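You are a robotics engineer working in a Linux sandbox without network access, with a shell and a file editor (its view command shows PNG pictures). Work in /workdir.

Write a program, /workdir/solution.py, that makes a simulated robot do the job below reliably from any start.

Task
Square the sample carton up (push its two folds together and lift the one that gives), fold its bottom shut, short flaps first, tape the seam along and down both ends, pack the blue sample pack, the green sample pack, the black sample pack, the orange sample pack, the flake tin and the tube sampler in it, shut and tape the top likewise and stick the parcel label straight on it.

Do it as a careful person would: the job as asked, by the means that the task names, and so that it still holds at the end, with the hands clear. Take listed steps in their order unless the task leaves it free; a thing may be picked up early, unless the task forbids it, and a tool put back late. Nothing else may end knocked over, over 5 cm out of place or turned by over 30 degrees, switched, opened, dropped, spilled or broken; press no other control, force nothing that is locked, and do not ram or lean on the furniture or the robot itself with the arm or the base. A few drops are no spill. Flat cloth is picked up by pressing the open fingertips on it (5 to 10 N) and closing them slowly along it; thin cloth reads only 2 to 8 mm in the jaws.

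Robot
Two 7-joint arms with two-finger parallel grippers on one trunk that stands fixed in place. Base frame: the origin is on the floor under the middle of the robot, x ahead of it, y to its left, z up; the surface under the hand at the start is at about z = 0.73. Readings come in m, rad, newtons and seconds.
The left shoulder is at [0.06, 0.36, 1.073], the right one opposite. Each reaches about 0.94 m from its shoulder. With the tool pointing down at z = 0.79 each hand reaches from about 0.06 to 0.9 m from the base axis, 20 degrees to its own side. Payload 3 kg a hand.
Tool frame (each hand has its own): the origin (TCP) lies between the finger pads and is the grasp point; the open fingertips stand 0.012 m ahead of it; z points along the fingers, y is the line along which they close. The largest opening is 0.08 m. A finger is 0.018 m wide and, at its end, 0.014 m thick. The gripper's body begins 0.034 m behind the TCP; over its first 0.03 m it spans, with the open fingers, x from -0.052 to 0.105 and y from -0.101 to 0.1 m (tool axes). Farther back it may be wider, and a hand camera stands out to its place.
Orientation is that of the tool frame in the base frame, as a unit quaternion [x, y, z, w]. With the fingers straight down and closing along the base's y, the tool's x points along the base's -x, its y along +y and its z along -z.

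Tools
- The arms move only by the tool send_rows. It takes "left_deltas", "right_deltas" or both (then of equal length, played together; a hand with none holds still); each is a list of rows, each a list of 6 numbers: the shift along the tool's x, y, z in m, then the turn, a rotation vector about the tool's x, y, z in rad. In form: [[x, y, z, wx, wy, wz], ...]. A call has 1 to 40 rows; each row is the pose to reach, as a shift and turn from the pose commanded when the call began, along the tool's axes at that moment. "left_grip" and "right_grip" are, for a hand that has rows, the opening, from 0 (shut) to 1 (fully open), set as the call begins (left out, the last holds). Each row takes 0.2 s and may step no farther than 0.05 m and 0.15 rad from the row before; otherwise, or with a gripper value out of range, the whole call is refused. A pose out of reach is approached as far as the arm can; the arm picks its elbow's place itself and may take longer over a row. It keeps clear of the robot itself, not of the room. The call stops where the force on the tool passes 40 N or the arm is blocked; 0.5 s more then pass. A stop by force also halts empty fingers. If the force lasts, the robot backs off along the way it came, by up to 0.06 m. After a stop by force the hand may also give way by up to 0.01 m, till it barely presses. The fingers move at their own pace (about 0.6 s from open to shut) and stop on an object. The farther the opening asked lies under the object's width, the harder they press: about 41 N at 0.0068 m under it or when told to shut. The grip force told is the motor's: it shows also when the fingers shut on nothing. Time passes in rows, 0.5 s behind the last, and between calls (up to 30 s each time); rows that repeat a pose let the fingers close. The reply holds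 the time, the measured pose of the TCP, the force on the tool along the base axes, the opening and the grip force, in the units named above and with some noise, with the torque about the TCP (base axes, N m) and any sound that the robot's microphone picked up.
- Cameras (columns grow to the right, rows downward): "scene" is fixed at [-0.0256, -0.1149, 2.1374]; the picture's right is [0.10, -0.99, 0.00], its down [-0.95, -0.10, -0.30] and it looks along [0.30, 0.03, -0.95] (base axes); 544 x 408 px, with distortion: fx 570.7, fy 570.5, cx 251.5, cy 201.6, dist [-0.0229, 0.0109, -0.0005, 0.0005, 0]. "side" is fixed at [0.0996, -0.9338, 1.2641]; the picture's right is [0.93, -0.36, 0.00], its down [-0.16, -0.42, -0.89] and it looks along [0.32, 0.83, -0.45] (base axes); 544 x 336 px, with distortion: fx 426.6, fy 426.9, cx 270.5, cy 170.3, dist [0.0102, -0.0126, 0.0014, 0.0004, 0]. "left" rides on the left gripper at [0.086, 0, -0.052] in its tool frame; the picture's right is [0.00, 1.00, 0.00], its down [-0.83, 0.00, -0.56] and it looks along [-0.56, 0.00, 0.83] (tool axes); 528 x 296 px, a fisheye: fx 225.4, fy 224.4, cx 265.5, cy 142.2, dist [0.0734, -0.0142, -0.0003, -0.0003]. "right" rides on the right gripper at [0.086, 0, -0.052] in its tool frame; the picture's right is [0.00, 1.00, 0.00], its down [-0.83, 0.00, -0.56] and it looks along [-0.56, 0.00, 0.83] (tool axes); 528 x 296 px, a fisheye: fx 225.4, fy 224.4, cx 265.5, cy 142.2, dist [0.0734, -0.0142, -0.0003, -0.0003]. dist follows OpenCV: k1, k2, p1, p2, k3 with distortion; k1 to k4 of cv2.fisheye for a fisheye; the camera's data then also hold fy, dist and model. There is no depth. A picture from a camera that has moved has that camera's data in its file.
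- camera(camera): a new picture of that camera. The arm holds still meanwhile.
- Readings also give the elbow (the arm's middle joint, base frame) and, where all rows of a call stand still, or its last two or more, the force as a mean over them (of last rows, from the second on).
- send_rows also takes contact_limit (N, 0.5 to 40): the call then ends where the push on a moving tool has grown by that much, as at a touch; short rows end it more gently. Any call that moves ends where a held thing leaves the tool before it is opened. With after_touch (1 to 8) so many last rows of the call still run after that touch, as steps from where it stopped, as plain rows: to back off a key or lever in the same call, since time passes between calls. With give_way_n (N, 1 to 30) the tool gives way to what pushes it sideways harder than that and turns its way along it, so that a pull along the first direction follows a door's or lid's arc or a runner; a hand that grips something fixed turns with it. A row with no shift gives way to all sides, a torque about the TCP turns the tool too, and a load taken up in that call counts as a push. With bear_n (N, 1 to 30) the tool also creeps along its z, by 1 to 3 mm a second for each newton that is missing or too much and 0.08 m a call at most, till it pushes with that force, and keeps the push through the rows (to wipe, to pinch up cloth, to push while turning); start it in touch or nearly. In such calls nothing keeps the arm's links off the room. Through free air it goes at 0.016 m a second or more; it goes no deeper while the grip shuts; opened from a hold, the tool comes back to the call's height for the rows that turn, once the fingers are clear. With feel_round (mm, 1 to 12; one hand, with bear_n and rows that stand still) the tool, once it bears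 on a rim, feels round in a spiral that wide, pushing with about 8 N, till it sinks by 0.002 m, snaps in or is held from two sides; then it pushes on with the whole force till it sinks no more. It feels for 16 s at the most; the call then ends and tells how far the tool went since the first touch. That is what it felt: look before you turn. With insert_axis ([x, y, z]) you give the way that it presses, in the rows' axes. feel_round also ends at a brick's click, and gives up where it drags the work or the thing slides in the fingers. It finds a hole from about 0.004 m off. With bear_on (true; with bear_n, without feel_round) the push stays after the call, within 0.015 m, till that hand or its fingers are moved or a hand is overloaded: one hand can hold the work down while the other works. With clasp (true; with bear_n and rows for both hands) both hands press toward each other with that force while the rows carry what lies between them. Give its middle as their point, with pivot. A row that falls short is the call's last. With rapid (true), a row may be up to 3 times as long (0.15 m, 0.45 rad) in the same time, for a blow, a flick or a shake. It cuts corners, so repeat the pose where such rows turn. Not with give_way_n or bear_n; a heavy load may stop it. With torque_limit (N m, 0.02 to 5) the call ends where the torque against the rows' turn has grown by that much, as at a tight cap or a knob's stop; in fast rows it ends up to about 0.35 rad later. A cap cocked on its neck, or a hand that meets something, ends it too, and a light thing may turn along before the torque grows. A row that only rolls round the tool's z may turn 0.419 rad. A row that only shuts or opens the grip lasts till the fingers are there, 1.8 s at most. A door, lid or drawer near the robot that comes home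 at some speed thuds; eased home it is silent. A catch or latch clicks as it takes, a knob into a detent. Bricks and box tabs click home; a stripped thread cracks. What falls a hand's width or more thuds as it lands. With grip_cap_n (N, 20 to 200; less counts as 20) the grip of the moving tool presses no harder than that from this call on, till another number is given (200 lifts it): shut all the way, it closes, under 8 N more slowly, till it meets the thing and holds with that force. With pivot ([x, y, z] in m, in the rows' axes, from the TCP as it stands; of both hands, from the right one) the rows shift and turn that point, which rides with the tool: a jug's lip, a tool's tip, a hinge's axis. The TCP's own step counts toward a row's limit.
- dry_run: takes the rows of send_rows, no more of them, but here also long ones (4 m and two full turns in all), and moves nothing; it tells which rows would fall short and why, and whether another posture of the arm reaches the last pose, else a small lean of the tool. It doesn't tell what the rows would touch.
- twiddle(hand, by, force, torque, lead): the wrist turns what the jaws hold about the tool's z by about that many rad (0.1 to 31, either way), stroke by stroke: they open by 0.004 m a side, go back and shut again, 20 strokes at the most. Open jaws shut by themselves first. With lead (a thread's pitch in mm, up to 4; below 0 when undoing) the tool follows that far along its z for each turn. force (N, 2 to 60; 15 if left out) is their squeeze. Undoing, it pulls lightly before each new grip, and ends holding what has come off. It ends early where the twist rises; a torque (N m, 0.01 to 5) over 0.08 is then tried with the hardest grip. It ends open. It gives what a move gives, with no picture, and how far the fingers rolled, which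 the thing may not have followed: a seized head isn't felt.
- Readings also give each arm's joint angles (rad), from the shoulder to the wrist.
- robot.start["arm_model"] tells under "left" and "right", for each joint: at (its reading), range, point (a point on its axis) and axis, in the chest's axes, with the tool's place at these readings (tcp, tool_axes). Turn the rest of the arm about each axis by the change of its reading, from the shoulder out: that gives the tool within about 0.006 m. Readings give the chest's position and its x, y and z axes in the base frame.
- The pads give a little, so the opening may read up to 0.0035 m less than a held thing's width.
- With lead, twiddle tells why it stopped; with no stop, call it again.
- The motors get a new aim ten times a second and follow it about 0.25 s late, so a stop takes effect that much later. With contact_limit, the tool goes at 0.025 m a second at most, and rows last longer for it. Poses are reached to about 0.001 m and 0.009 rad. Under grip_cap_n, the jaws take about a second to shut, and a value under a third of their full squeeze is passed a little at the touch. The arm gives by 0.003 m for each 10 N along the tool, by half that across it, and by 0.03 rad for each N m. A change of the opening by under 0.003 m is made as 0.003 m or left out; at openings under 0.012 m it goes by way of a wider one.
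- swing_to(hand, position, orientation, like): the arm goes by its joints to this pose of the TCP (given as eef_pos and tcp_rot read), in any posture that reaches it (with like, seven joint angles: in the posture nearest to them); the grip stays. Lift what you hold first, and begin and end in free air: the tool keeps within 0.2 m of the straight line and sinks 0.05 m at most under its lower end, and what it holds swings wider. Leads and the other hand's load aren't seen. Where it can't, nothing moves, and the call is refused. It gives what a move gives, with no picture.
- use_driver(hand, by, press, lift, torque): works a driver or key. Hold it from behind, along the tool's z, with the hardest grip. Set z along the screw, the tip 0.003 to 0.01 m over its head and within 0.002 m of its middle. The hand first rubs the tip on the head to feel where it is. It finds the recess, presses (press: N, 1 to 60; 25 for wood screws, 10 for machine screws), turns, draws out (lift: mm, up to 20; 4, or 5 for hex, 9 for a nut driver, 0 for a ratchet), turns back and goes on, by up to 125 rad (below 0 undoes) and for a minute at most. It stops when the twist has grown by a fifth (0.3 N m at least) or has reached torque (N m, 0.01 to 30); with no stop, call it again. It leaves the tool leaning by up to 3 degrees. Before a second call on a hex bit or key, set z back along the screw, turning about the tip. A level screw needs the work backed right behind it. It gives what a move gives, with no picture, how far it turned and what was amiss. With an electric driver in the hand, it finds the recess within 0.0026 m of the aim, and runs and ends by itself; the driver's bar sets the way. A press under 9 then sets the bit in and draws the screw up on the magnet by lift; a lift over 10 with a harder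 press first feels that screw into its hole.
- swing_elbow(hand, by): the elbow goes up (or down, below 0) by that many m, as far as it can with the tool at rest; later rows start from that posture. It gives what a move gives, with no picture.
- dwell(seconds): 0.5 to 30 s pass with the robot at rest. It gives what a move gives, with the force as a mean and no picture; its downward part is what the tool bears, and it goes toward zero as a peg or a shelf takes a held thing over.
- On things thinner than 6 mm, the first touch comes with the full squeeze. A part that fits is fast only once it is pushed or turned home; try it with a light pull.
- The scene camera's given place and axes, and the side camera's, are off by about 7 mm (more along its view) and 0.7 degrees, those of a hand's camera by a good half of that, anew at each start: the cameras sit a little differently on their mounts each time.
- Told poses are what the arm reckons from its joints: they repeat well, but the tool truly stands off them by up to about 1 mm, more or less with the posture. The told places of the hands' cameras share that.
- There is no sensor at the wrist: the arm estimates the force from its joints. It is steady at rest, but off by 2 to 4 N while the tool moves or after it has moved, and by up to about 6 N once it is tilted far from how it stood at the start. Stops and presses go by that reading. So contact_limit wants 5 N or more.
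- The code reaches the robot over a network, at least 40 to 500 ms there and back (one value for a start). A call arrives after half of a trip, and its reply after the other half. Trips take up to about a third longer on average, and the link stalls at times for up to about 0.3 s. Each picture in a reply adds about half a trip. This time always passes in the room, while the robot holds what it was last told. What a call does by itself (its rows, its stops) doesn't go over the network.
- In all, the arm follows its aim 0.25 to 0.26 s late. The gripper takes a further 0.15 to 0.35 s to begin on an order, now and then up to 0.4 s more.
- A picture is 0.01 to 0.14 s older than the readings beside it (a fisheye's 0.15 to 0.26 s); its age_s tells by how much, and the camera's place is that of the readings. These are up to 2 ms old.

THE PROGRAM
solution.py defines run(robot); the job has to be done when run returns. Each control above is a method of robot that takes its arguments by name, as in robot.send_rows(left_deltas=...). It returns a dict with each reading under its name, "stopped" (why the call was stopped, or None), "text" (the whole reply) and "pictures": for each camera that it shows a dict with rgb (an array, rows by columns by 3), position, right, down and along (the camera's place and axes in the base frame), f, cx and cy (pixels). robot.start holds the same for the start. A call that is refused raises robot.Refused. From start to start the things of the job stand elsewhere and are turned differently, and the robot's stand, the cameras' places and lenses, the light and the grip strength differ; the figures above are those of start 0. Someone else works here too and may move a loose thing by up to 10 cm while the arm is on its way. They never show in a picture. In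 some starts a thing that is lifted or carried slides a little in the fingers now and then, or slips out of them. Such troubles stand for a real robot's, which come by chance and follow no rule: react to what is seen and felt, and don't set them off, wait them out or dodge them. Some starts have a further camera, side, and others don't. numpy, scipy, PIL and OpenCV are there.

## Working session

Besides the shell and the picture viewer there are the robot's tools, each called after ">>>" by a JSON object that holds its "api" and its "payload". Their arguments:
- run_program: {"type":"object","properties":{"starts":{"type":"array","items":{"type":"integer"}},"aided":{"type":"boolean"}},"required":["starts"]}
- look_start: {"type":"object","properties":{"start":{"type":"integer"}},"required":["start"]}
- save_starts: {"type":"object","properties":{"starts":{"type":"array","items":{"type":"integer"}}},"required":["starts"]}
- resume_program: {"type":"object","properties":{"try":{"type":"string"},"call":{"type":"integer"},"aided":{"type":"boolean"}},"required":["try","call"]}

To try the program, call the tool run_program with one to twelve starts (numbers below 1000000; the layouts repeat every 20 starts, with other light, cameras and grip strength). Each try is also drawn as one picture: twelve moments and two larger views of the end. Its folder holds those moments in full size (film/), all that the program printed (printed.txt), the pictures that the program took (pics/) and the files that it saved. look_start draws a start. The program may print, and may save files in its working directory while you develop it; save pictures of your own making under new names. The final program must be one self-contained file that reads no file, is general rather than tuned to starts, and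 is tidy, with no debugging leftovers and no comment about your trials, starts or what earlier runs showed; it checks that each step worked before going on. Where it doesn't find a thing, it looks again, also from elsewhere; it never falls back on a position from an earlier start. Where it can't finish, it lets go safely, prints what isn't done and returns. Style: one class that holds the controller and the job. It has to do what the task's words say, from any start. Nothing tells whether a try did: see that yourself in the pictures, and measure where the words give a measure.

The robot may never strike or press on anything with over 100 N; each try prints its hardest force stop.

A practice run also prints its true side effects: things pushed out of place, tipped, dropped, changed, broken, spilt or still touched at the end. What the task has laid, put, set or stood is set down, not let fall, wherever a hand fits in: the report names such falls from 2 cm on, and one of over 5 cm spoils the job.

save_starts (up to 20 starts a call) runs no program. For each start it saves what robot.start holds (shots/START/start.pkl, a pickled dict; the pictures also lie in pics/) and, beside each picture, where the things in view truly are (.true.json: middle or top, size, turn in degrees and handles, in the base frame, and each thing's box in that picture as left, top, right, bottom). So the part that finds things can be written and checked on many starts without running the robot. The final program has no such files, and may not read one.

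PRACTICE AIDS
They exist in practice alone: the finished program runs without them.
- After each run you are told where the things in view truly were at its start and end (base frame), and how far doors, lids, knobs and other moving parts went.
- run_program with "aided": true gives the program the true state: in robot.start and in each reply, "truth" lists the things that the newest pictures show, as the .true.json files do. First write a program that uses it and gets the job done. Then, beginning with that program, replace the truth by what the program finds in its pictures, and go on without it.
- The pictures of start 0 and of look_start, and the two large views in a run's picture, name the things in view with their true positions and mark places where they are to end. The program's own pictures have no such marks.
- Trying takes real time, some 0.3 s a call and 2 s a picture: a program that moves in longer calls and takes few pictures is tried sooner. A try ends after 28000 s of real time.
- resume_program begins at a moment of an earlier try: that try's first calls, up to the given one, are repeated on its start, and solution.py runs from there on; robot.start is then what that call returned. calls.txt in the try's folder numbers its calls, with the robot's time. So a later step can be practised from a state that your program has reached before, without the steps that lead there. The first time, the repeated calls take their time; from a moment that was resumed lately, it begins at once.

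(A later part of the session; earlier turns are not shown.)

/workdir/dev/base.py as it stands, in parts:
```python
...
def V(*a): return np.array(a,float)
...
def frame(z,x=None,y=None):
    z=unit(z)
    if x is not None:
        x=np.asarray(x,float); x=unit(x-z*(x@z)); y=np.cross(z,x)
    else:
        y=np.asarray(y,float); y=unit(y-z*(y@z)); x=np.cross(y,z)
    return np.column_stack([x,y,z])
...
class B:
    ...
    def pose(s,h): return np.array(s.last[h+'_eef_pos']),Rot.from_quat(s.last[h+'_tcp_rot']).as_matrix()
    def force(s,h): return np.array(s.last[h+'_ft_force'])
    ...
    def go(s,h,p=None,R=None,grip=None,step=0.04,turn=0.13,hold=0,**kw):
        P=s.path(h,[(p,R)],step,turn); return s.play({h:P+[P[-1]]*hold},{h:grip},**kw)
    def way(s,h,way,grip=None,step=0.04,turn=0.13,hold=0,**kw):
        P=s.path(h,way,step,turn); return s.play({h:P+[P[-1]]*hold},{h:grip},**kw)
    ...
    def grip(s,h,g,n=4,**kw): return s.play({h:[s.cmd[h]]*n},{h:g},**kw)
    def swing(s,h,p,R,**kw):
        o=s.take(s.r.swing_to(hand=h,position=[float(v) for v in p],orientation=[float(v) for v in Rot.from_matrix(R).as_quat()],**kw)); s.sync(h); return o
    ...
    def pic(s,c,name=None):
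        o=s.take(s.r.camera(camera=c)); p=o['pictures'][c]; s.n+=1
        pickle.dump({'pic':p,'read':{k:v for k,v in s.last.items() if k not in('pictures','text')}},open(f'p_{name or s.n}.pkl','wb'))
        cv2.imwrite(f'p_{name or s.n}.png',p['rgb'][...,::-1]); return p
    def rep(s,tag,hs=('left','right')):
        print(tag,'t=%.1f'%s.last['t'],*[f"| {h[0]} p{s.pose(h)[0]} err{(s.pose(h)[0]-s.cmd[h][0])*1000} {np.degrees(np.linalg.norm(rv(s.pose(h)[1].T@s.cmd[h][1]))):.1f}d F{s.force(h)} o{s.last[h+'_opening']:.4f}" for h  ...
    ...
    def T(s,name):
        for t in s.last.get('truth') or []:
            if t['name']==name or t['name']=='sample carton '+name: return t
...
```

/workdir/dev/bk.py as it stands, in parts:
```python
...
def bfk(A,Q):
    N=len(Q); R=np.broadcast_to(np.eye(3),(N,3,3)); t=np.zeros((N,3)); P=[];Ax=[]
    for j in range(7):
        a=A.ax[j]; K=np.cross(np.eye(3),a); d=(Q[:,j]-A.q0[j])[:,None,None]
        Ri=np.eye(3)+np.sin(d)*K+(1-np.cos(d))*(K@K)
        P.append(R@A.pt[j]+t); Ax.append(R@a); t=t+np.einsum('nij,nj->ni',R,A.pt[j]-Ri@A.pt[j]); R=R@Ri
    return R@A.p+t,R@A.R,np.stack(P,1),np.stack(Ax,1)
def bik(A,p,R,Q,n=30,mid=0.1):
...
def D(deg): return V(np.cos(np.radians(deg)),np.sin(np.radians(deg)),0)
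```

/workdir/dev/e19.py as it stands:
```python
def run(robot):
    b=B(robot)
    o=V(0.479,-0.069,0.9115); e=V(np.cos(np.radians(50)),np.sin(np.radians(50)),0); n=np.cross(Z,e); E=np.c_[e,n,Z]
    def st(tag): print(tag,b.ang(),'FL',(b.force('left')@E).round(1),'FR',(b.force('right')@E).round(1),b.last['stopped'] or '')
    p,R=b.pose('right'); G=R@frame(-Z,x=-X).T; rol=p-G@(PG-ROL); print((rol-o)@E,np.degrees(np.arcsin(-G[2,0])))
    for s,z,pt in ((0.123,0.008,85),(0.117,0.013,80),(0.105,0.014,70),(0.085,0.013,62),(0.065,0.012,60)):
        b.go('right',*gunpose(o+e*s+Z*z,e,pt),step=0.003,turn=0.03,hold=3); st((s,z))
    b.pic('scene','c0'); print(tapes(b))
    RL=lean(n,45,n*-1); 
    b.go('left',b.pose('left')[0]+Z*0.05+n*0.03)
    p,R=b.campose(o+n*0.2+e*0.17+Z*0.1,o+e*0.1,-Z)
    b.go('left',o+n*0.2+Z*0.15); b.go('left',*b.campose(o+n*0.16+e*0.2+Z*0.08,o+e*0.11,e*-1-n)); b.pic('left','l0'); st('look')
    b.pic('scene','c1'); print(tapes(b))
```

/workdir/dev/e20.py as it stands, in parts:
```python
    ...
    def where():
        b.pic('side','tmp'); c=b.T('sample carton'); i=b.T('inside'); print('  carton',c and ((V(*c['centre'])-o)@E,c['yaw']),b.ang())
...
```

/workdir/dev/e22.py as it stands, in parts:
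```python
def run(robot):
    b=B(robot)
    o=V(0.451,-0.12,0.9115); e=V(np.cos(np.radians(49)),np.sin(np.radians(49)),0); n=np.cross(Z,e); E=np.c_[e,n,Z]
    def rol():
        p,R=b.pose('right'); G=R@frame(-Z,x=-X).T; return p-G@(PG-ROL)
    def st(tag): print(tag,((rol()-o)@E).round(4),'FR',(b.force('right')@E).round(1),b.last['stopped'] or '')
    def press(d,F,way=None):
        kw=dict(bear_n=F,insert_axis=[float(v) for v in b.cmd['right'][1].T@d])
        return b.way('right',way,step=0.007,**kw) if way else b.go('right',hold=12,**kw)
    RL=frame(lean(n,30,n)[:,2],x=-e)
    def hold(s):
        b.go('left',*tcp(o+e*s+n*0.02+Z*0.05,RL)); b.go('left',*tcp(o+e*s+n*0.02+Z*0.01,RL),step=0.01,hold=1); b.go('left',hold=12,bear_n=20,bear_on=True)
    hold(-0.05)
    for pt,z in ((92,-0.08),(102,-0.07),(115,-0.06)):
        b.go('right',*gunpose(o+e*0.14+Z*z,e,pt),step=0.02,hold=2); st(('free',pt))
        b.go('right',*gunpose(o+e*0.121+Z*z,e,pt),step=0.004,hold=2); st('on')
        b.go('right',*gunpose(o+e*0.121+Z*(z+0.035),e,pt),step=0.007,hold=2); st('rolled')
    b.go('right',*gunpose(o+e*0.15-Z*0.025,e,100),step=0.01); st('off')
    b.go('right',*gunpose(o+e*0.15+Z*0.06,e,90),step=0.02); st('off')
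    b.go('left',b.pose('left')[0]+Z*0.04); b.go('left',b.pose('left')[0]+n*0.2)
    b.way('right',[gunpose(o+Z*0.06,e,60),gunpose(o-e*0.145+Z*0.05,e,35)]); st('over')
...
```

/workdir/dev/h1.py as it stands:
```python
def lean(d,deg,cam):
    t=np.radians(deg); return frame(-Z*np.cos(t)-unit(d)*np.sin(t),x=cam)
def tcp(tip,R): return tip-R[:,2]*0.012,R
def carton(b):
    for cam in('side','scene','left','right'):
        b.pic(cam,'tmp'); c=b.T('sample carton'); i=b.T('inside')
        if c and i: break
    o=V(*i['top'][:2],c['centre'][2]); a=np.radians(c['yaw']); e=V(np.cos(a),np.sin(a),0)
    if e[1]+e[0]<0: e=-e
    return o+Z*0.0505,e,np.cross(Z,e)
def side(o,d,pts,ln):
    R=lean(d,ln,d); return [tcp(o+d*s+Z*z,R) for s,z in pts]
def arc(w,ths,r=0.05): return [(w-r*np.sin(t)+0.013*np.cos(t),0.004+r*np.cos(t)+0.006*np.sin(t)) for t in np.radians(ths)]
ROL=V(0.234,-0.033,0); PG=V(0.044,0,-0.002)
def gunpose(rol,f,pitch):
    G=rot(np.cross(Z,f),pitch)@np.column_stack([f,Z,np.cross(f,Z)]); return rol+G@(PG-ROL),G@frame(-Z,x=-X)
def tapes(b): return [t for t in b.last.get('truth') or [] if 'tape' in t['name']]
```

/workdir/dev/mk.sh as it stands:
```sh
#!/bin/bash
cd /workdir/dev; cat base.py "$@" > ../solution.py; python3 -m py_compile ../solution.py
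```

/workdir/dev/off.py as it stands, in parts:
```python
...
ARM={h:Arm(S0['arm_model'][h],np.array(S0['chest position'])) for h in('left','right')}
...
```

View /workdir/v/m.png

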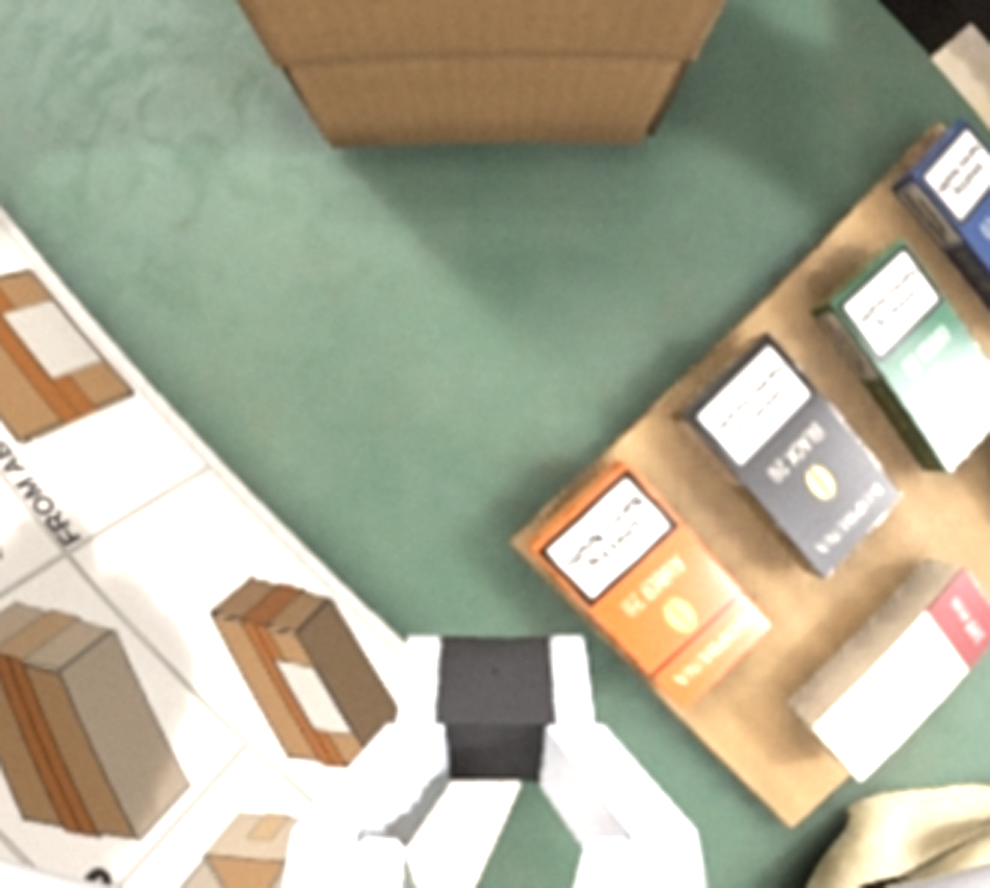

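```bash
cd /workdir/dev; python - <<'E'
s=open('e22.py').read()
s=s[:s.index("    hold(-0.05)")].replace("0.451,-0.12,","0.454,-0.123,").replace("radians(49)","radians(50)")
s+='''    b.go('left',*tcp(o+e*0.28+Z*0.1,lean(e,55,-e))); b.pic('left','l0')
    b.go('left',*tcp(o+e*0.15+Z*0.1,RL))
    hold(0.07)
    b.go('right',*gunpose(o-e*0.138-Z*0.008,e,35),step=0.02,hold=2); st('free'); f0=b.force('right')@e
    s=-0.134
    for k in range(8):
        s+=0.002; b.go('right',*gunpose(o+e*s-Z*0.008,e,35),hold=2); st('s')
        if f0-b.force('right')@e>5: break
    for z in (-0.03,-0.06):
        b.go('right',*gunpose(o+e*s+Z*z,e,35),step=0.007,hold=2); st('w')
    for pt in (40,44,48,52,56):
        b.go('right',*gunpose(o+e*s-Z*0.06,e,pt),turn=0.05,hold=2); st(pt)
        if 'snap' in b.last['text']: break
    b.go('right',*gunpose(o-e*0.16-Z*0.05,e,45),step=0.01); b.go('right',*gunpose(o-e*0.16+Z*0.1,e,60),step=0.02,hold=2); b.pic('side','s0')
'''
open('e23.py','w').write(s)
E
./mk.sh h1.py e23.py
```

```text
(no output)
```

>>> {"api": "resume_program", "payload": {"try": "028_start6", "call": 291, "aided": false}}

```text
start 6: the program ran to its end; ended at 649 s after 20 calls; force stops 0; side effects: wj carton front bottom is still touched; wj gun is still touched; picture: runs/029_start6/film.png
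truly, at the start (base frame, m): sample carton middle [0.462, -0.043, 0.732], turned -86.0 degrees; sample pack middle [0.351, 0.16, 0.752], turned 0.0 degrees; sample carton inside top [0.417, -0.046, 0.813], turned -86.0 degrees; sample pack middle [0.439, 0.16, 0.752], turned 0.0 degrees; sample pack middle [0.527, 0.16, 0.752], turned 0.0 degrees; sample pack middle [0.615, 0.16, 0.752], turned 0.0 degrees; flake tin middle [0.402, 0.282, 0.753], turned -90.0 degrees; tube sampler middle [0.552, 0.282, 0.757], turned -90.0 degrees; parcel label middle [0.527, -0.57, 0.805], turned -89.0 degrees; sample board middle [0.482, 0.212, 0.735], turned -90.0 degrees; sample carton back top flap middle [0.564, -0.196, 0.741], turned to 0.1 degrees (shut 90.0, open 0.0); sample carton back wall middle [0.473, -0.202, 0.741], turned to 178.0 degrees (shut 90.0, open 0.0); red tape gun middle [0.509, -0.404, 0.759], turned -8.0 degrees; sample carton right wall middle [0.475, -0.237, 0.735], turned to 2.0 degrees (shut 90.0, open 0.0); muslin middle [0.663, 0.44, 0.752], its own corners [[0.67, 0.476, 0.731], [0.763, 0.472, 0.75], [0.599, 0.44, 0.772], [0.529, 0.456, 0.735]], 20% lying open; sample carton back bottom flap middle [0.382, -0.209, 0.741], turned to 0.1 degrees (shut 90.0, open 0.0)
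truly, at the end (base frame, m): sample carton middle [0.398, -0.074, 0.861], turned -130.0 degrees; sample pack middle [0.353, 0.168, 0.752], turned 2.0 degrees; sample carton inside top [0.46, -0.127, 0.906], turned -130.0 degrees; sample pack middle [0.443, 0.187, 0.752], turned -2.0 degrees; sample pack middle [0.528, 0.175, 0.752], turned 1.0 degrees; sample pack middle [0.616, 0.175, 0.752], turned 1.0 degrees; flake tin middle [0.401, 0.292, 0.753], turned -88.0 degrees; tube sampler middle [0.551, 0.296, 0.757], turned -89.0 degrees; parcel label middle [0.527, -0.57, 0.805], turned -89.0 degrees; sample carton left bottom flap middle [0.509, -0.069, 0.908], turned to 90.0 degrees (shut 90.0, open 0.0); sample carton front bottom flap middle [0.429, -0.101, 0.912], turned to 90.3 degrees (shut 90.0, open 0.0); red tape gun middle [0.333, -0.268, 1.161], turned 49.0 degrees; sample carton left wall middle [0.536, -0.039, 0.861], turned to 89.7 degrees (shut 90.0, open 0.0); sample carton back bottom flap middle [0.491, -0.155, 0.912], turned to 89.5 degrees (shut 90.0, open 0.0); sample carton back wall middle [0.522, -0.181, 0.861], turned to 90.3 degrees (shut 90.0, open 0.0); sample carton right bottom flap middle [0.41, -0.186, 0.908], turned to 90.0 degrees (shut 90.0, open 0.0)
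truly, parts that move: sample carton back top flap turns from 90 (shut) to 0 (open) degrees: 0.1 at the start, 0.1 to 0.1 on the way, 0.1 at the end; sample carton back wall turns from 90 (shut) to 0 (open) degrees: 178 at the start, 90.3 to 178 on the way, 90.3 at the end; sample carton right wall turns from 90 (shut) to 0 (open) degrees: 2 at the start, 2 to 89.7 on the way, 89.7 at the end; sample carton back bottom flap turns from 90 (shut) to 0 (open) degrees: 0.1 at the start, 0.1 to 90.1 on the way, 89.5 at the end; sample carton left bottom flap turns from 90 (shut) to 0 (open) degrees: 89.9 at the start, 89.9 to 90 on the way, 90 at the end; sample carton left wall turns from 90 (shut) to 0 (open) degrees: 89.7 at the start, 89.7 to 89.7 on the way, 89.7 at the end; sample carton front bottom flap turns from 90 (shut) to 0 (open) degrees: 90.2 at the start, 90.2 to 90.3 on the way, 90.3 at the end; sample carton left top flap turns from 90 (shut) to 0 (open) degrees: 0 at the start, 0 to 0 on the way, 0 at the end
free [-0.1382  0.001  -0.0085] FR [-3.9  0.6 -4.1] 
s [-0.1322 -0.0004 -0.0086] FR [-3.6 -0.2 -4.1] 
s [-0.1304  0.0004 -0.0087] FR [-3.1 -0.  -4.1] 
s [-0.1288  0.0006 -0.0087] FR [-4.3  1.5 -4.9] 
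   ! heard: rip
s [-0.1284  0.0006 -0.0094] FR [-6.7  1.9 -4.8] 
s [-0.1279  0.0006 -0.0108] FR [-9.9  1.6 -4.2] 
   ! heard: rip
w [-0.1281 -0.     -0.0321] FR [-8.5  0.7 -3.1] 
   ! heard: rip
w [-0.1276  0.0004 -0.0626] FR [-7.8 -0.4 -3.4] 
40 [-0.1275  0.     -0.0622] FR [-5.9 -0.5 -3.2] 
44 [-0.1274  0.0011 -0.0616] FR [-7.4 -0.5 -3.8] 
   ! heard: snap
48 [-0.1279  0.0001 -0.062 ] FR [-7.2  1.3 -2.6]
```

```bash
cd /workdir; python - <<'E'
import cv2,numpy as np
a=cv2.imread('runs/029_start6/p_l0.png')[:230,100:430]
b=cv2.imread('runs/029_start6/p_s0.png')[40:270,90:330]
cv2.imwrite('v/m.png',cv2.convertScaleAbs(cv2.resize(np.hstack([a,b]),None,fx=2.5,fy=2.5,interpolation=cv2.INTER_CUBIC),alpha=1.3))
E
```

```text
(no output)
```

View /workdir/v/m.png

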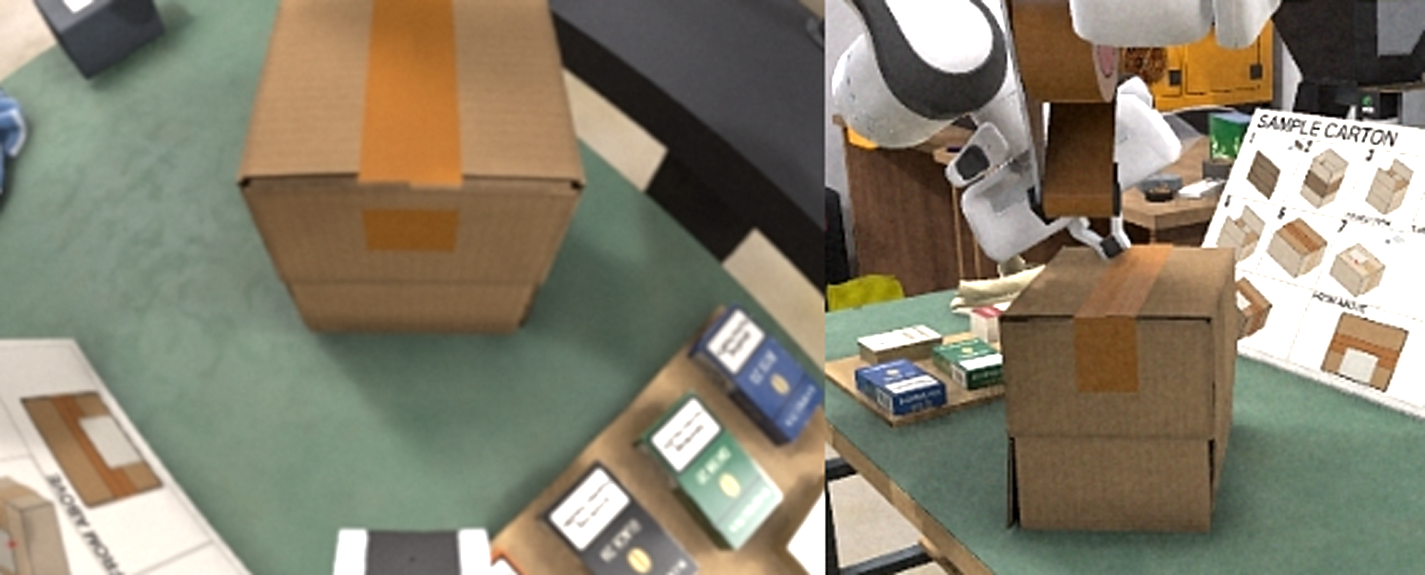

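```bash
cd /workdir
cat > v/st2.py <<'E'
exec(open('/workdir/dev/bk.py').read())
A=ARM['right']; rng=np.random.default_rng(0)
def best(p,R,N=30):
    Q=np.clip(A.q0+rng.normal(size=(N,7))*V(.6,.5,1,.4,1.2,.6,1.5),A.lo,A.hi); Q,e,m=bik(A,p,R,Q,n=40)
    w=np.where((e<2e-3)&(bfk(A,Q)[2][:,3,2]>1.0),m.min(1),-1); return w.max()
for P in ((0.345,-0.51),(0.38,-0.56),(0.39,-0.41),(0.47,-0.57),(0.46,-0.41),(0.62,-0.46)):
  for phi in (35,50,65):
    row=[]
    for az in (-90,-45,0,30,60,90):
        z=D(az)*np.cos(np.radians(phi))-Z*np.sin(np.radians(phi))
        row.append('/'.join('%4.2f'%v if v>0 else '  - ' for v in [best(V(*P,0.805),frame(z,x=s*D(az+90))) for s in(1,-1)]))
    print(P,phi,*row,sep='  ')
E
python v/st2.py; python - <<'E'
import json,glob
for f in glob.glob('/workdir/shots/6/pics/*.true.json'):
    j=json.load(open(f)); j=j if isinstance(j,list) else j.get('things',j)
    for t in j:
        if any(k in t['name'] for k in('gun','label','feeder')): print(f[-16:],t)
E
```

```text
(0.345, -0.51)  35  0.22/0.22  0.07/0.05  0.06/0.21  0.20/0.25  0.40/0.40  0.60/0.64
(0.345, -0.51)  50  0.28/0.25  0.15/0.15  0.17/0.22  0.21/0.38  0.32/0.31  0.46/0.50
(0.345, -0.51)  65  0.32/0.26  0.27/0.28  0.29/0.32  0.27/0.37  0.26/0.25  0.37/0.36
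(0.38, -0.56)  35  0.34/0.34  0.06/0.06  0.30/0.33  0.36/0.33  0.57/0.38  0.80/0.61
(0.38, -0.56)  50  0.34/0.34  0.24/0.23  0.34/0.38  0.34/0.34  0.49/0.45  0.66/0.58
(0.38, -0.56)  65  0.34/0.34  0.42/0.42  0.44/0.43  0.34/0.34  0.43/0.41  0.52/0.54
(0.39, -0.41)  35  0.38/0.37  0.32/0.23    - /  -   0.25/0.32  0.29/0.29  0.50/0.50
(0.39, -0.41)  50  0.31/0.31  0.27/0.26  0.11/0.13  0.21/0.29  0.25/0.24  0.42/0.40
(0.39, -0.41)  65  0.27/0.27  0.34/0.29  0.28/0.27  0.33/0.38  0.23/0.23  0.32/0.32
(0.47, -0.57)  35  0.58/0.58  0.20/0.20  0.43/0.39  0.56/0.44  0.78/0.35  1.03/0.46
(0.47, -0.57)  50  0.57/0.57  0.44/0.45  0.52/0.51  0.55/0.52  0.71/0.50  0.90/0.43
(0.47, -0.57)  65  0.58/0.58  0.64/0.64  0.60/0.59  0.56/0.56  0.65/0.59  0.77/0.50
(0.46, -0.41)  35  0.57/0.57  0.46/0.34    - /  -   0.40/0.43  0.45/0.39  0.69/0.37
(0.46, -0.41)  50  0.51/0.51  0.49/0.41  0.26/0.25  0.46/0.48  0.43/0.41  0.59/0.50
(0.46, -0.41)  65  0.47/0.47  0.52/0.46  0.48/0.47  0.46/0.53  0.42/0.42  0.53/0.50
(0.62, -0.46)  35  1.04/1.05  0.73/0.73  0.11/0.05  0.82/0.56  0.96/0.34  0.99/0.31
(0.62, -0.46)  50  1.01/0.99  0.83/0.87  0.52/0.52  0.85/0.62  0.94/0.64  1.10/0.40
(0.62, -0.46)  65  0.98/0.96  0.75/0.85  0.85/0.70  0.86/0.77  0.94/0.83  1.06/0.61
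0_side.true.json {'name': 'parcel label', 'centre': [0.527, -0.57, 0.805], 'size': [0.076, 0.114, 0.0], 'yaw': -89.0, 'tilt': 0, 'foot_top_z': [0.804, 0.806], 'box': [356, 247, 439, 290]}
0_side.true.json {'name': 'red tape gun', 'centre': [0.509, -0.404, 0.759], 'size': [0.307, 0.125, 0.058], 'yaw': -8.0, 'tilt': 0, 'foot_top_z': [0.73, 0.788], 'handles': [[0.414, -0.408, 0.759]], 'box': [245, 226, 399, 294]}
_scene.true.json {'name': 'parcel label', 'centre': [0.527, -0.57, 0.805], 'size': [0.076, 0.114, 0.0], 'yaw': -89.0, 'tilt': 0, 'foot_top_z': [0.804, 0.806], 'box': [388, 73, 426, 106]}
_scene.true.json {'name': 'red tape gun', 'centre': [0.509, -0.404, 0.759], 'size': [0.307, 0.125, 0.058], 'yaw': -8.0, 'tilt': 0, 'foot_top_z': [0.73, 0.788], 'handles': [[0.414, -0.408, 0.759]], 'box': [327, 70, 372, 188]}
_right.true.json {'name': 'parcel label', 'centre': [0.527, -0.57, 0.805], 'size': [0.076, 0.114, 0.0], 'yaw': -89.0, 'tilt': 0, 'foot_top_z': [0.804, 0.806], 'box': [32, -6, 106, 84]}
_right.true.json {'name': 'red tape gun', 'centre': [0.509, -0.404, 0.759], 'size': [0.307, 0.125, 0.058], 'yaw': -8.0, 'tilt': 0, 'foot_top_z': [0.73, 0.788], 'handles': [[0.414, -0.408, 0.759]], 'box': [104, -99, 221, 104]}
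0_left.true.json {'name': 'parcel label', 'centre': [0.527, -0.57, 0.805], 'size': [0.076, 0.114, 0.0], 'yaw': -89.0, 'tilt': 0, 'foot_top_z': [0.804, 0.806]}
0_left.true.json {'name': 'red tape gun', 'centre': [0.509, -0.404, 0.759], 'size': [0.307, 0.125, 0.058], 'yaw': -8.0, 'tilt': 0, 'foot_top_z': [0.73, 0.788], 'handles': [[0.414, -0.408, 0.759]], 'box': [-8, 70, 30, 156]}
```

```bash
cd /workdir/dev; tail -1 ../runs/029_start6/calls.txt; cat > e24.py <<'E'
def run(robot):
    b=B(robot)
    b.go('left',b.pose('left')[0]+Z*0.06); b.go('left',V(0.45,0.2,1.05))
    a=np.radians(-8); ex=V(np.cos(a),np.sin(a),0); ey=np.cross(Z,ex); H=V(0.414,-0.408,0.759)
    G0=np.column_stack([ex,ey,Z]); R=frame(-Z,x=-ex); p=H+G0@PG
    b.go('right',b.pose('right')[0]+V(0.12,0,0)); b.go('right',p+Z*0.25+X*0.05,R,turn=0.1); b.go('right',p+Z*0.012,R,step=0.03,hold=2); b.rep('above',['right'])
    b.go('right',p-Z*0.001,R,step=0.003,hold=2); b.rep('down',['right']); b.grip('right',0.7); b.go('right',p+Z*0.15)
    L=V(0.47,-0.57,0.805)
    R=frame(V(np.cos(1.0),0,-np.sin(1.0)),x=Y)
    b.go('right',L+V(-0.02,0,0.12),frame(-Z,x=Y),grip=1); b.pic('right','h0')
    b.go('right',L+V(-0.03,0,0.06),R); b.pic('right','h1'); b.pic('side','s1'); print(b.last['right_joint angles'])
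    b.go('right',L-R[:,2]*0.03,R,grip=0.5); b.pic('right','h2'); b.pic('side','s2'); print(b.T('parcel label'),b.T('red tape gun'))
E
./mk.sh h1.py e24.py
```

```text
311 648.7 s camera
```

>>> {"api": "resume_program", "payload": {"try": "029_start6", "call": 311, "aided": true}}

```text
start 6: the program ran to its end; ended at 672 s after 16 calls; force stops 0; side effects: none; picture: runs/030_start6/film.png
truly, at the start (base frame, m): sample carton middle [0.462, -0.043, 0.732], turned -86.0 degrees; sample pack middle [0.351, 0.16, 0.752], turned 0.0 degrees; sample carton inside top [0.417, -0.046, 0.813], turned -86.0 degrees; sample pack middle [0.439, 0.16, 0.752], turned 0.0 degrees; sample pack middle [0.527, 0.16, 0.752], turned 0.0 degrees; sample pack middle [0.615, 0.16, 0.752], turned 0.0 degrees; flake tin middle [0.402, 0.282, 0.753], turned -90.0 degrees; tube sampler middle [0.552, 0.282, 0.757], turned -90.0 degrees; parcel label middle [0.527, -0.57, 0.805], turned -89.0 degrees; sample board middle [0.482, 0.212, 0.735], turned -90.0 degrees; sample carton back top flap middle [0.564, -0.196, 0.741], turned to 0.1 degrees (shut 90.0, open 0.0); sample carton back wall middle [0.473, -0.202, 0.741], turned to 178.0 degrees (shut 90.0, open 0.0); red tape gun middle [0.509, -0.404, 0.759], turned -8.0 degrees; sample carton right wall middle [0.475, -0.237, 0.735], turned to 2.0 degrees (shut 90.0, open 0.0); muslin middle [0.663, 0.44, 0.752], its own corners [[0.67, 0.476, 0.731], [0.763, 0.472, 0.75], [0.599, 0.44, 0.772], [0.529, 0.456, 0.735]], 20% lying open; sample carton back bottom flap middle [0.382, -0.209, 0.741], turned to 0.1 degrees (shut 90.0, open 0.0)
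truly, at the end (base frame, m): sample carton middle [0.394, -0.071, 0.861], turned -131.0 degrees; sample pack middle [0.353, 0.168, 0.752], turned 2.0 degrees; sample carton inside top [0.456, -0.124, 0.906], turned -131.0 degrees; sample pack middle [0.443, 0.187, 0.752], turned -2.0 degrees; sample pack middle [0.528, 0.175, 0.752], turned 1.0 degrees; sample pack middle [0.616, 0.175, 0.752], turned 1.0 degrees; flake tin middle [0.401, 0.292, 0.753], turned -88.0 degrees; tube sampler middle [0.551, 0.296, 0.757], turned -89.0 degrees; parcel label middle [0.527, -0.57, 0.805], turned -89.0 degrees; label feeder middle [0.553, -0.569, 0.767], turned -89.0 degrees; red tape gun middle [0.506, -0.406, 0.759], turned -8.0 degrees; sample carton left bottom flap middle [0.506, -0.067, 0.908], turned to 90.0 degrees (shut 90.0, open 0.0); sample board middle [0.483, 0.225, 0.735], turned -88.0 degrees; sample carton left wall middle [0.533, -0.036, 0.861], turned to 89.7 degrees (shut 90.0, open 0.0); sample carton front bottom flap middle [0.425, -0.098, 0.912], turned to 90.3 degrees (shut 90.0, open 0.0); filter flannel middle [0.775, -0.503, 0.75], its own corners [[0.763, -0.508, 0.731], [0.698, -0.59, 0.74], [0.728, -0.591, 0.771], [0.897, -0.441, 0.731]], 26% lying open
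truly, parts that move: sample carton back top flap turns from 90 (shut) to 0 (open) degrees: 0.1 at the start, 0.1 to 1 on the way, 1 at the end; sample carton back wall turns from 90 (shut) to 0 (open) degrees: 178 at the start, 90.3 to 178 on the way, 90.3 at the end; sample carton right wall turns from 90 (shut) to 0 (open) degrees: 2 at the start, 2 to 89.7 on the way, 89.7 at the end; sample carton back bottom flap turns from 90 (shut) to 0 (open) degrees: 0.1 at the start, 0.1 to 89.7 on the way, 89.5 at the end; sample carton left wall turns from 90 (shut) to 0 (open) degrees: 89.7 at the start, 89.7 to 89.7 on the way, 89.7 at the end; sample carton left bottom flap turns from 90 (shut) to 0 (open) degrees: 90 at the start, 90 to 90 on the way, 90 at the end; sample carton left top flap turns from 90 (shut) to 0 (open) degrees: 0 at the start, 0 to 0 on the way, 0 at the end; sample carton front bottom flap turns from 90 (shut) to 0 (open) degrees: 90.3 at the start, 90.3 to 90.3 on the way, 90.3 at the end
above t=659.7 | r p[ 0.4572 -0.4158  0.7692] err[-0.3718 -1.6764  0.2   ] 0.3d F[-0.5  0.  -2.6] o0.0219
down t=661.7 | r p[ 0.4573 -0.4158  0.7572] err[-0.2718 -1.6764  1.2   ] 0.2d F[0.8 0.2 0.1] o0.0219
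[-0.621, 0.082, 0.197, 2.609, 1.927, 0.215, -0.738]
{'name': 'parcel label', 'centre': [0.527, -0.57, 0.805], 'size': [0.076, 0.114, 0.0], 'yaw': -89.0, 'tilt': 0, 'foot_top_z': [0.804, 0.806]} {'name': 'red tape gun', 'centre': [0.506, -0.406, 0.759], 'size': [0.307, 0.125, 0.058], 'yaw': -8.0, 'tilt': 0, 'foot_top_z': [0.73, 0.788], 'handles': [[0.411, -0.41, 0.759]]}
```

```bash
cd /workdir; python - <<'E'
import cv2,numpy as np
r='runs/030_start6/'
a=np.hstack([cv2.imread(r+f'p_{n}.png') for n in('h0','h1','h2')])
b=np.hstack([cv2.resize(cv2.imread(r+f'p_{n}.png')[160:336,300:476],(528,528),interpolation=cv2.INTER_CUBIC) for n in('s1','s2','s2')]); b[:,1056:]=0
cv2.imwrite('v/m.png',np.vstack([a,b]))
E
```

```text
(no output)
```

View /workdir/v/m.png

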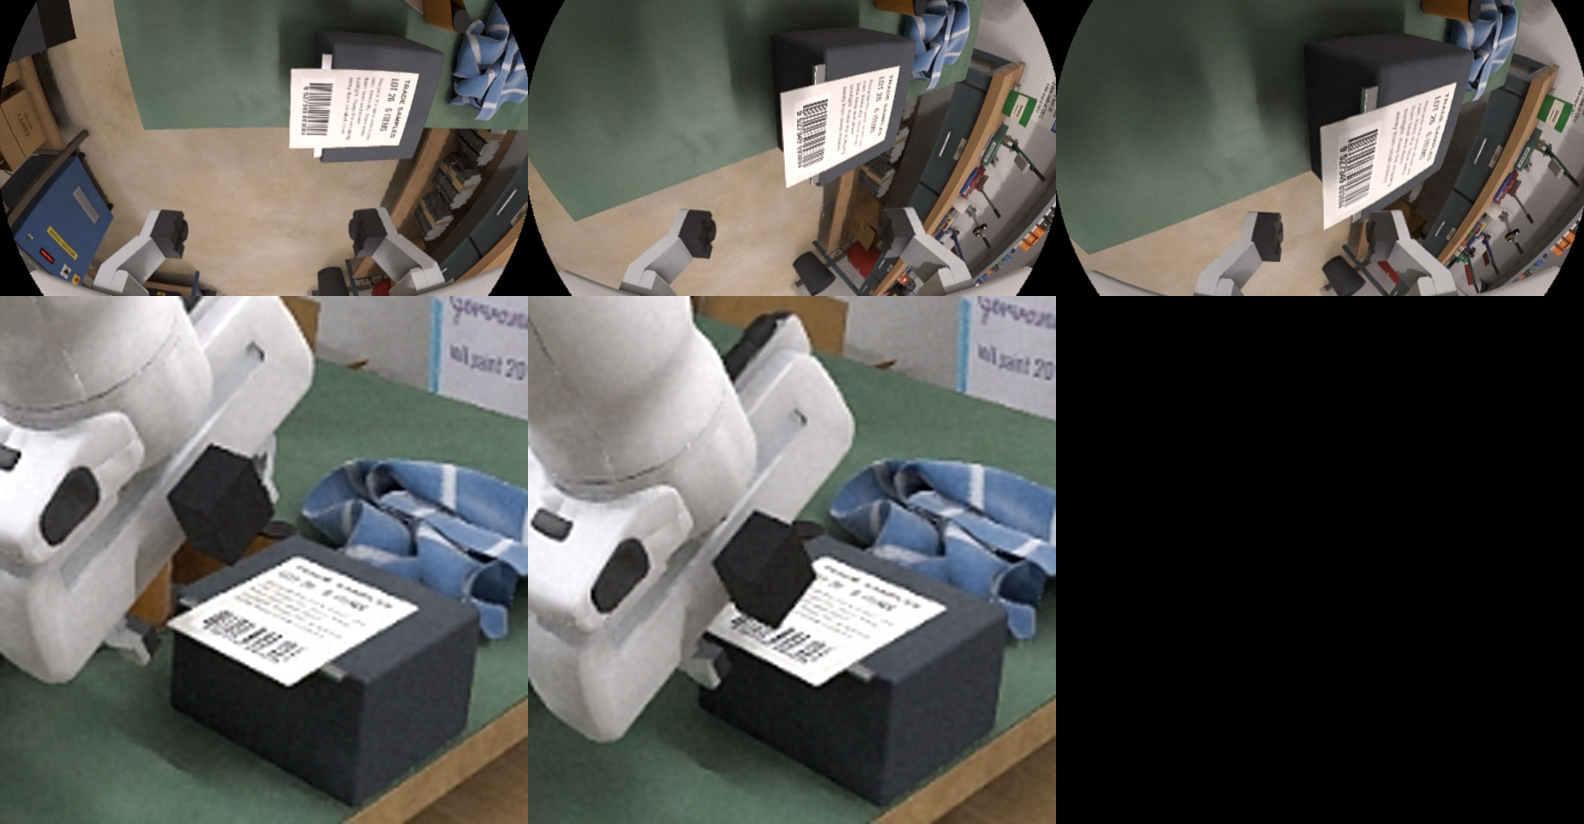

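```bash
cd /workdir/dev; tail -1 ../runs/030_start6/calls.txt; cat > e25.py <<'E'
def run(robot):
    b=B(robot)
    def lab(tag,name=None):
        b.pic('side',name or 'tmp'); t=b.T('parcel label'); print(tag,t and {k:v for k,v in t.items() if k not in('name','box')},b.force('right'),b.last['right_opening'])
    tip=V(0.49,-0.57,0.805); R=frame(V(np.cos(1.0),0,-np.sin(1.0)),x=Y)
    b.go('right',*tcp(tip-R[:,2]*0.04,R),grip=0.7,hold=2); b.go('right',*tcp(tip,R),step=0.01,hold=2); b.pic('right','h0')
    b.grip('right',0,n=6); lab('shut','s0'); b.pic('right','h1')
    b.go('right',*tcp(tip+V(-0.005,0,0.03),R),step=0.005,hold=2); lab('up3','s1')
    b.go('right',*tcp(tip+V(0.0,0,0.07),R),step=0.005,hold=2); lab('up7','s2')
    b.go('right',*tcp(tip+V(0.0,0,0.15),R),step=0.01,hold=2); lab('up15','s3'); b.pic('right','h2')
E
./mk.sh h1.py e25.py
```

```text
327 671.9 s camera
```

>>> {"api": "resume_program", "payload": {"try": "030_start6", "call": 327, "aided": true}}

```text
start 6: the program ran to its end; ended at 684 s after 13 calls; force stops 1, the hardest at 40 N; side effects: wj label is still touched; picture: runs/031_start6/film.png
truly, at the start (base frame, m): sample carton middle [0.462, -0.043, 0.732], turned -86.0 degrees; sample pack middle [0.351, 0.16, 0.752], turned 0.0 degrees; sample carton inside top [0.417, -0.046, 0.813], turned -86.0 degrees; sample pack middle [0.439, 0.16, 0.752], turned 0.0 degrees; sample pack middle [0.527, 0.16, 0.752], turned 0.0 degrees; sample pack middle [0.615, 0.16, 0.752], turned 0.0 degrees; flake tin middle [0.402, 0.282, 0.753], turned -90.0 degrees; tube sampler middle [0.552, 0.282, 0.757], turned -90.0 degrees; parcel label middle [0.527, -0.57, 0.805], turned -89.0 degrees; sample board middle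 [0.482, 0.212, 0.735], turned -90.0 degrees; sample carton back top flap middle [0.564, -0.196, 0.741], turned to 0.1 degrees (shut 90.0, open 0.0); sample carton back wall middle [0.473, -0.202, 0.741], turned to 178.0 degrees (shut 90.0, open 0.0); red tape gun middle [0.509, -0.404, 0.759], turned -8.0 degrees; sample carton right wall middle [0.475, -0.237, 0.735], turned to 2.0 degrees (shut 90.0, open 0.0); muslin middle [0.663, 0.44, 0.752], its own corners [[0.67, 0.476, 0.731], [0.763, 0.472, 0.75], [0.599, 0.44, 0.772], [0.529, 0.456, 0.735]], 20% lying open; sample carton back bottom flap middle [0.382, -0.209, 0.741], turned to 0.1 degrees (shut 90.0, open 0.0)
truly, at the end (base frame, m): sample carton middle [0.394, -0.071, 0.861], turned -131.0 degrees; sample pack middle [0.353, 0.168, 0.752], turned 2.0 degrees; sample carton inside top [0.456, -0.124, 0.906], turned -131.0 degrees; sample pack middle [0.443, 0.187, 0.752], turned -2.0 degrees; sample pack middle [0.528, 0.175, 0.752], turned 1.0 degrees; sample pack middle [0.616, 0.175, 0.752], turned 1.0 degrees; flake tin middle [0.401, 0.292, 0.753], turned -88.0 degrees; tube sampler middle [0.551, 0.296, 0.757], turned -89.0 degrees; parcel label middle [0.507, -0.57, 0.916], turned -90.0 degrees; label feeder middle [0.553, -0.569, 0.767], turned -89.0 degrees; red tape gun middle [0.506, -0.406, 0.759], turned -8.0 degrees; sample carton left bottom flap middle [0.506, -0.067, 0.908], turned to 90.0 degrees (shut 90.0, open 0.0); sample board middle [0.483, 0.225, 0.735], turned -88.0 degrees; sample carton left wall middle [0.533, -0.036, 0.861], turned to 89.7 degrees (shut 90.0, open 0.0); sample carton front bottom flap middle [0.425, -0.098, 0.912], turned to 90.3 degrees (shut 90.0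, open 0.0); filter flannel middle [0.775, -0.503, 0.75], its own corners [[0.763, -0.508, 0.731], [0.698, -0.59, 0.74], [0.728, -0.591, 0.771], [0.897, -0.441, 0.731]], 26% lying open
truly, parts that move: sample carton back top flap turns from 90 (shut) to 0 (open) degrees: 0.1 at the start, 0.1 to 1 on the way, 1 at the end; sample carton back wall turns from 90 (shut) to 0 (open) degrees: 178 at the start, 90.3 to 178 on the way, 90.3 at the end; sample carton right wall turns from 90 (shut) to 0 (open) degrees: 2 at the start, 2 to 89.7 on the way, 89.7 at the end; sample carton back bottom flap turns from 90 (shut) to 0 (open) degrees: 0.1 at the start, 0.1 to 89.5 on the way, 89.5 at the end; sample carton left bottom flap turns from 90 (shut) to 0 (open) degrees: 90 at the start, 90 to 90 on the way, 90 at the end; sample carton front bottom flap turns from 90 (shut) to 0 (open) degrees: 90.3 at the start, 90.3 to 90.3 on the way, 90.3 at the end; sample carton right bottom flap turns from 90 (shut) to 0 (open) degrees: 90 at the start, 90 to 90 on the way, 90 at the end; sample carton front top flap turns from 90 (shut) to 0 (open) degrees: -5.3 at the start, -5.3 to -5.3 on the way, -5.3 at the end
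   ! stopped in row 2 (right hand): the force on the tool passed its limit at 40 N (the readings are from after the stop); the commanded pose is now the measured one
shut {'centre': [0.518, -0.571, 0.835], 'size': [0.076, 0.114, 0.0], 'yaw': -89.0, 'tilt': 54, 'foot_top_z': [0.805, 0.866]} [1.1 1.6 6.7] 0.0005
up3 {'centre': [0.524, -0.57, 0.826], 'size': [0.076, 0.114, 0.0], 'yaw': -90.0, 'tilt': 16, 'foot_top_z': [0.805, 0.848]} [1.1 0.5 2.1] 0.0002
up7 {'centre': [0.52, -0.57, 0.846], 'size': [0.076, 0.114, 0.0], 'yaw': -90.0, 'tilt': 50, 'foot_top_z': [0.805, 0.887]} [0.3 0.9 1.6] 0.0002
up15 {'centre': [0.507, -0.57, 0.916], 'size': [0.076, 0.114, 0.0], 'yaw': -90.0, 'tilt': 65, 'foot_top_z': [0.865, 0.967]} [-0.9 -0.6  1. ] 0.0002
```

```bash
cd /workdir; python - <<'E'
import cv2,numpy as np
r='runs/031_start6/'
a=np.hstack([cv2.imread(r+f'p_{n}.png') for n in('h0','h1','h2')])
b=np.hstack([cv2.resize(cv2.imread(r+f'p_{n}.png')[100:320,290:480],(396,458),interpolation=cv2.INTER_CUBIC) for n in('s0','s1','s2','s3')])
cv2.imwrite('v/m.png',np.vstack([a,b]))
E
```

```text
(no output)
```

View /workdir/v/m.png

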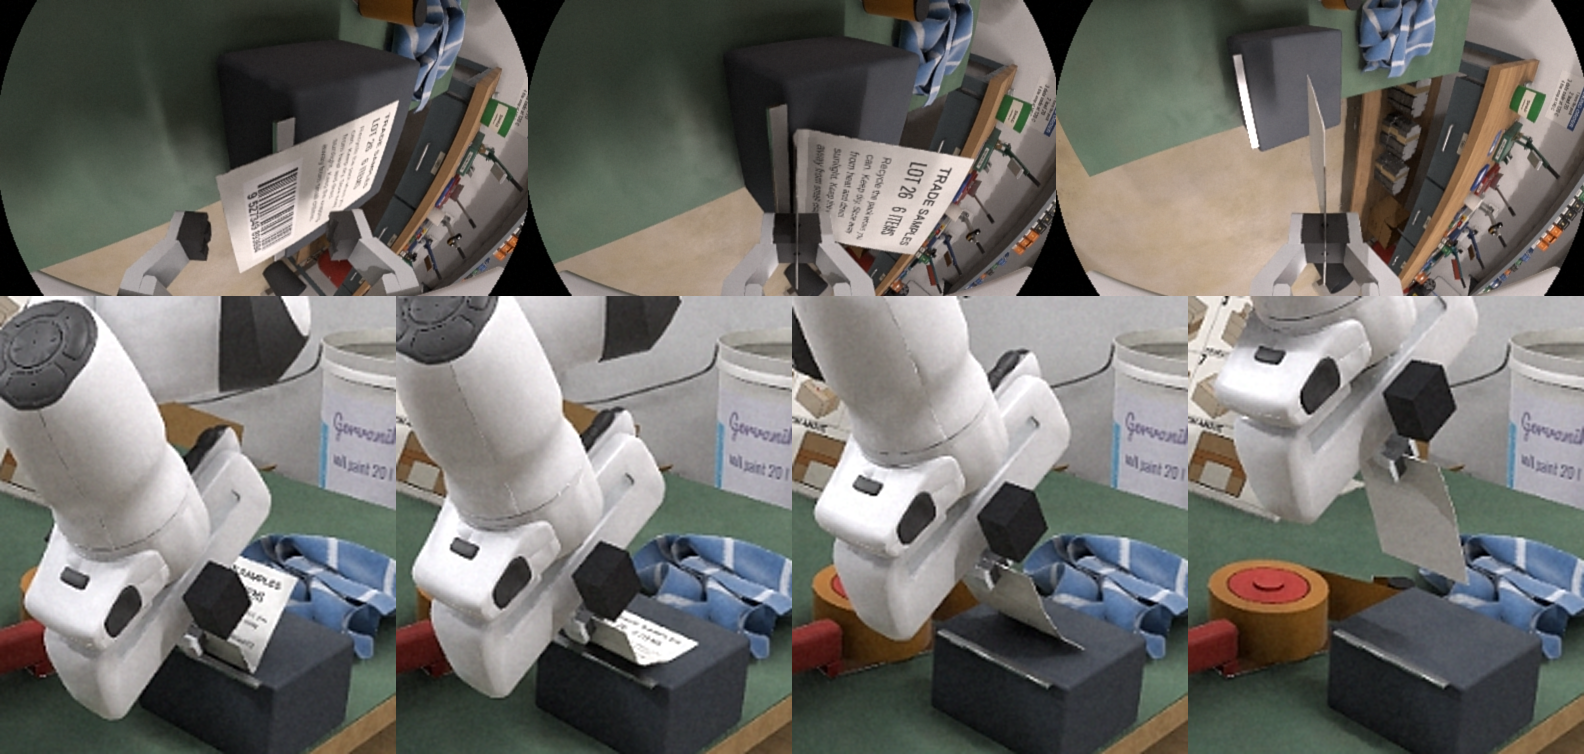

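```bash
cd /workdir/dev; tail -1 ../runs/031_start6/calls.txt; cat > e26.py <<'E'
def run(robot):
    b=B(robot)
    o=V(0.456,-0.124,0.9138); e=V(np.cos(np.radians(49)),np.sin(np.radians(49)),0); n=np.cross(Z,e); E=np.c_[e,n,Z]
    def lab(tag):
        b.pic('left',tag); t=b.T('parcel label'); print(tag,t and ((V(*t['centre'])-o)@E,t['yaw'],t['tilt'],np.array(t['foot_top_z'])-o[2]),(b.force('right')@E).round(1),b.last['right_opening'])
    b.swing('left',o+n*0.17+Z*0.09,lean(n,40,n)); b.grip('left',1,n=1)
    ph=np.radians(60); R=frame(e*np.cos(ph)-Z*np.sin(ph),x=n); end=o+e*0.057+n*0.042
    def at(deg,r=0.094,dz=0): t=np.radians(deg); return tcp(end+r*(-e*np.cos(t)+Z*np.sin(t))+Z*dz,R)
    b.go('right',b.pose('right')[0]+Z*0.12); b.go('right',*at(66,dz=0.03),hold=4); lab('a')
    b.go('right',*at(66,dz=-0.002),step=0.006,hold=2); lab('b')
    b.way('right',[at(55),at(45),at(35)],step=0.008,hold=2); lab('c')
    b.way('right',[at(25),at(15),at(6,0.092)],step=0.008,hold=2); lab('d')
    b.go('right',b.cmd['right'][0]+Z*0.004,grip=0.15,hold=4); lab('e')
    b.go('right',b.cmd['right'][0]-e*0.03+Z*0.003,step=0.004,hold=2); lab('f')
    b.go('right',b.cmd['right'][0]-e*0.02+Z*0.05,step=0.006,hold=2); lab('g')
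E
./mk.sh h1.py e26.py
```

```text
340 684.2 s camera
```

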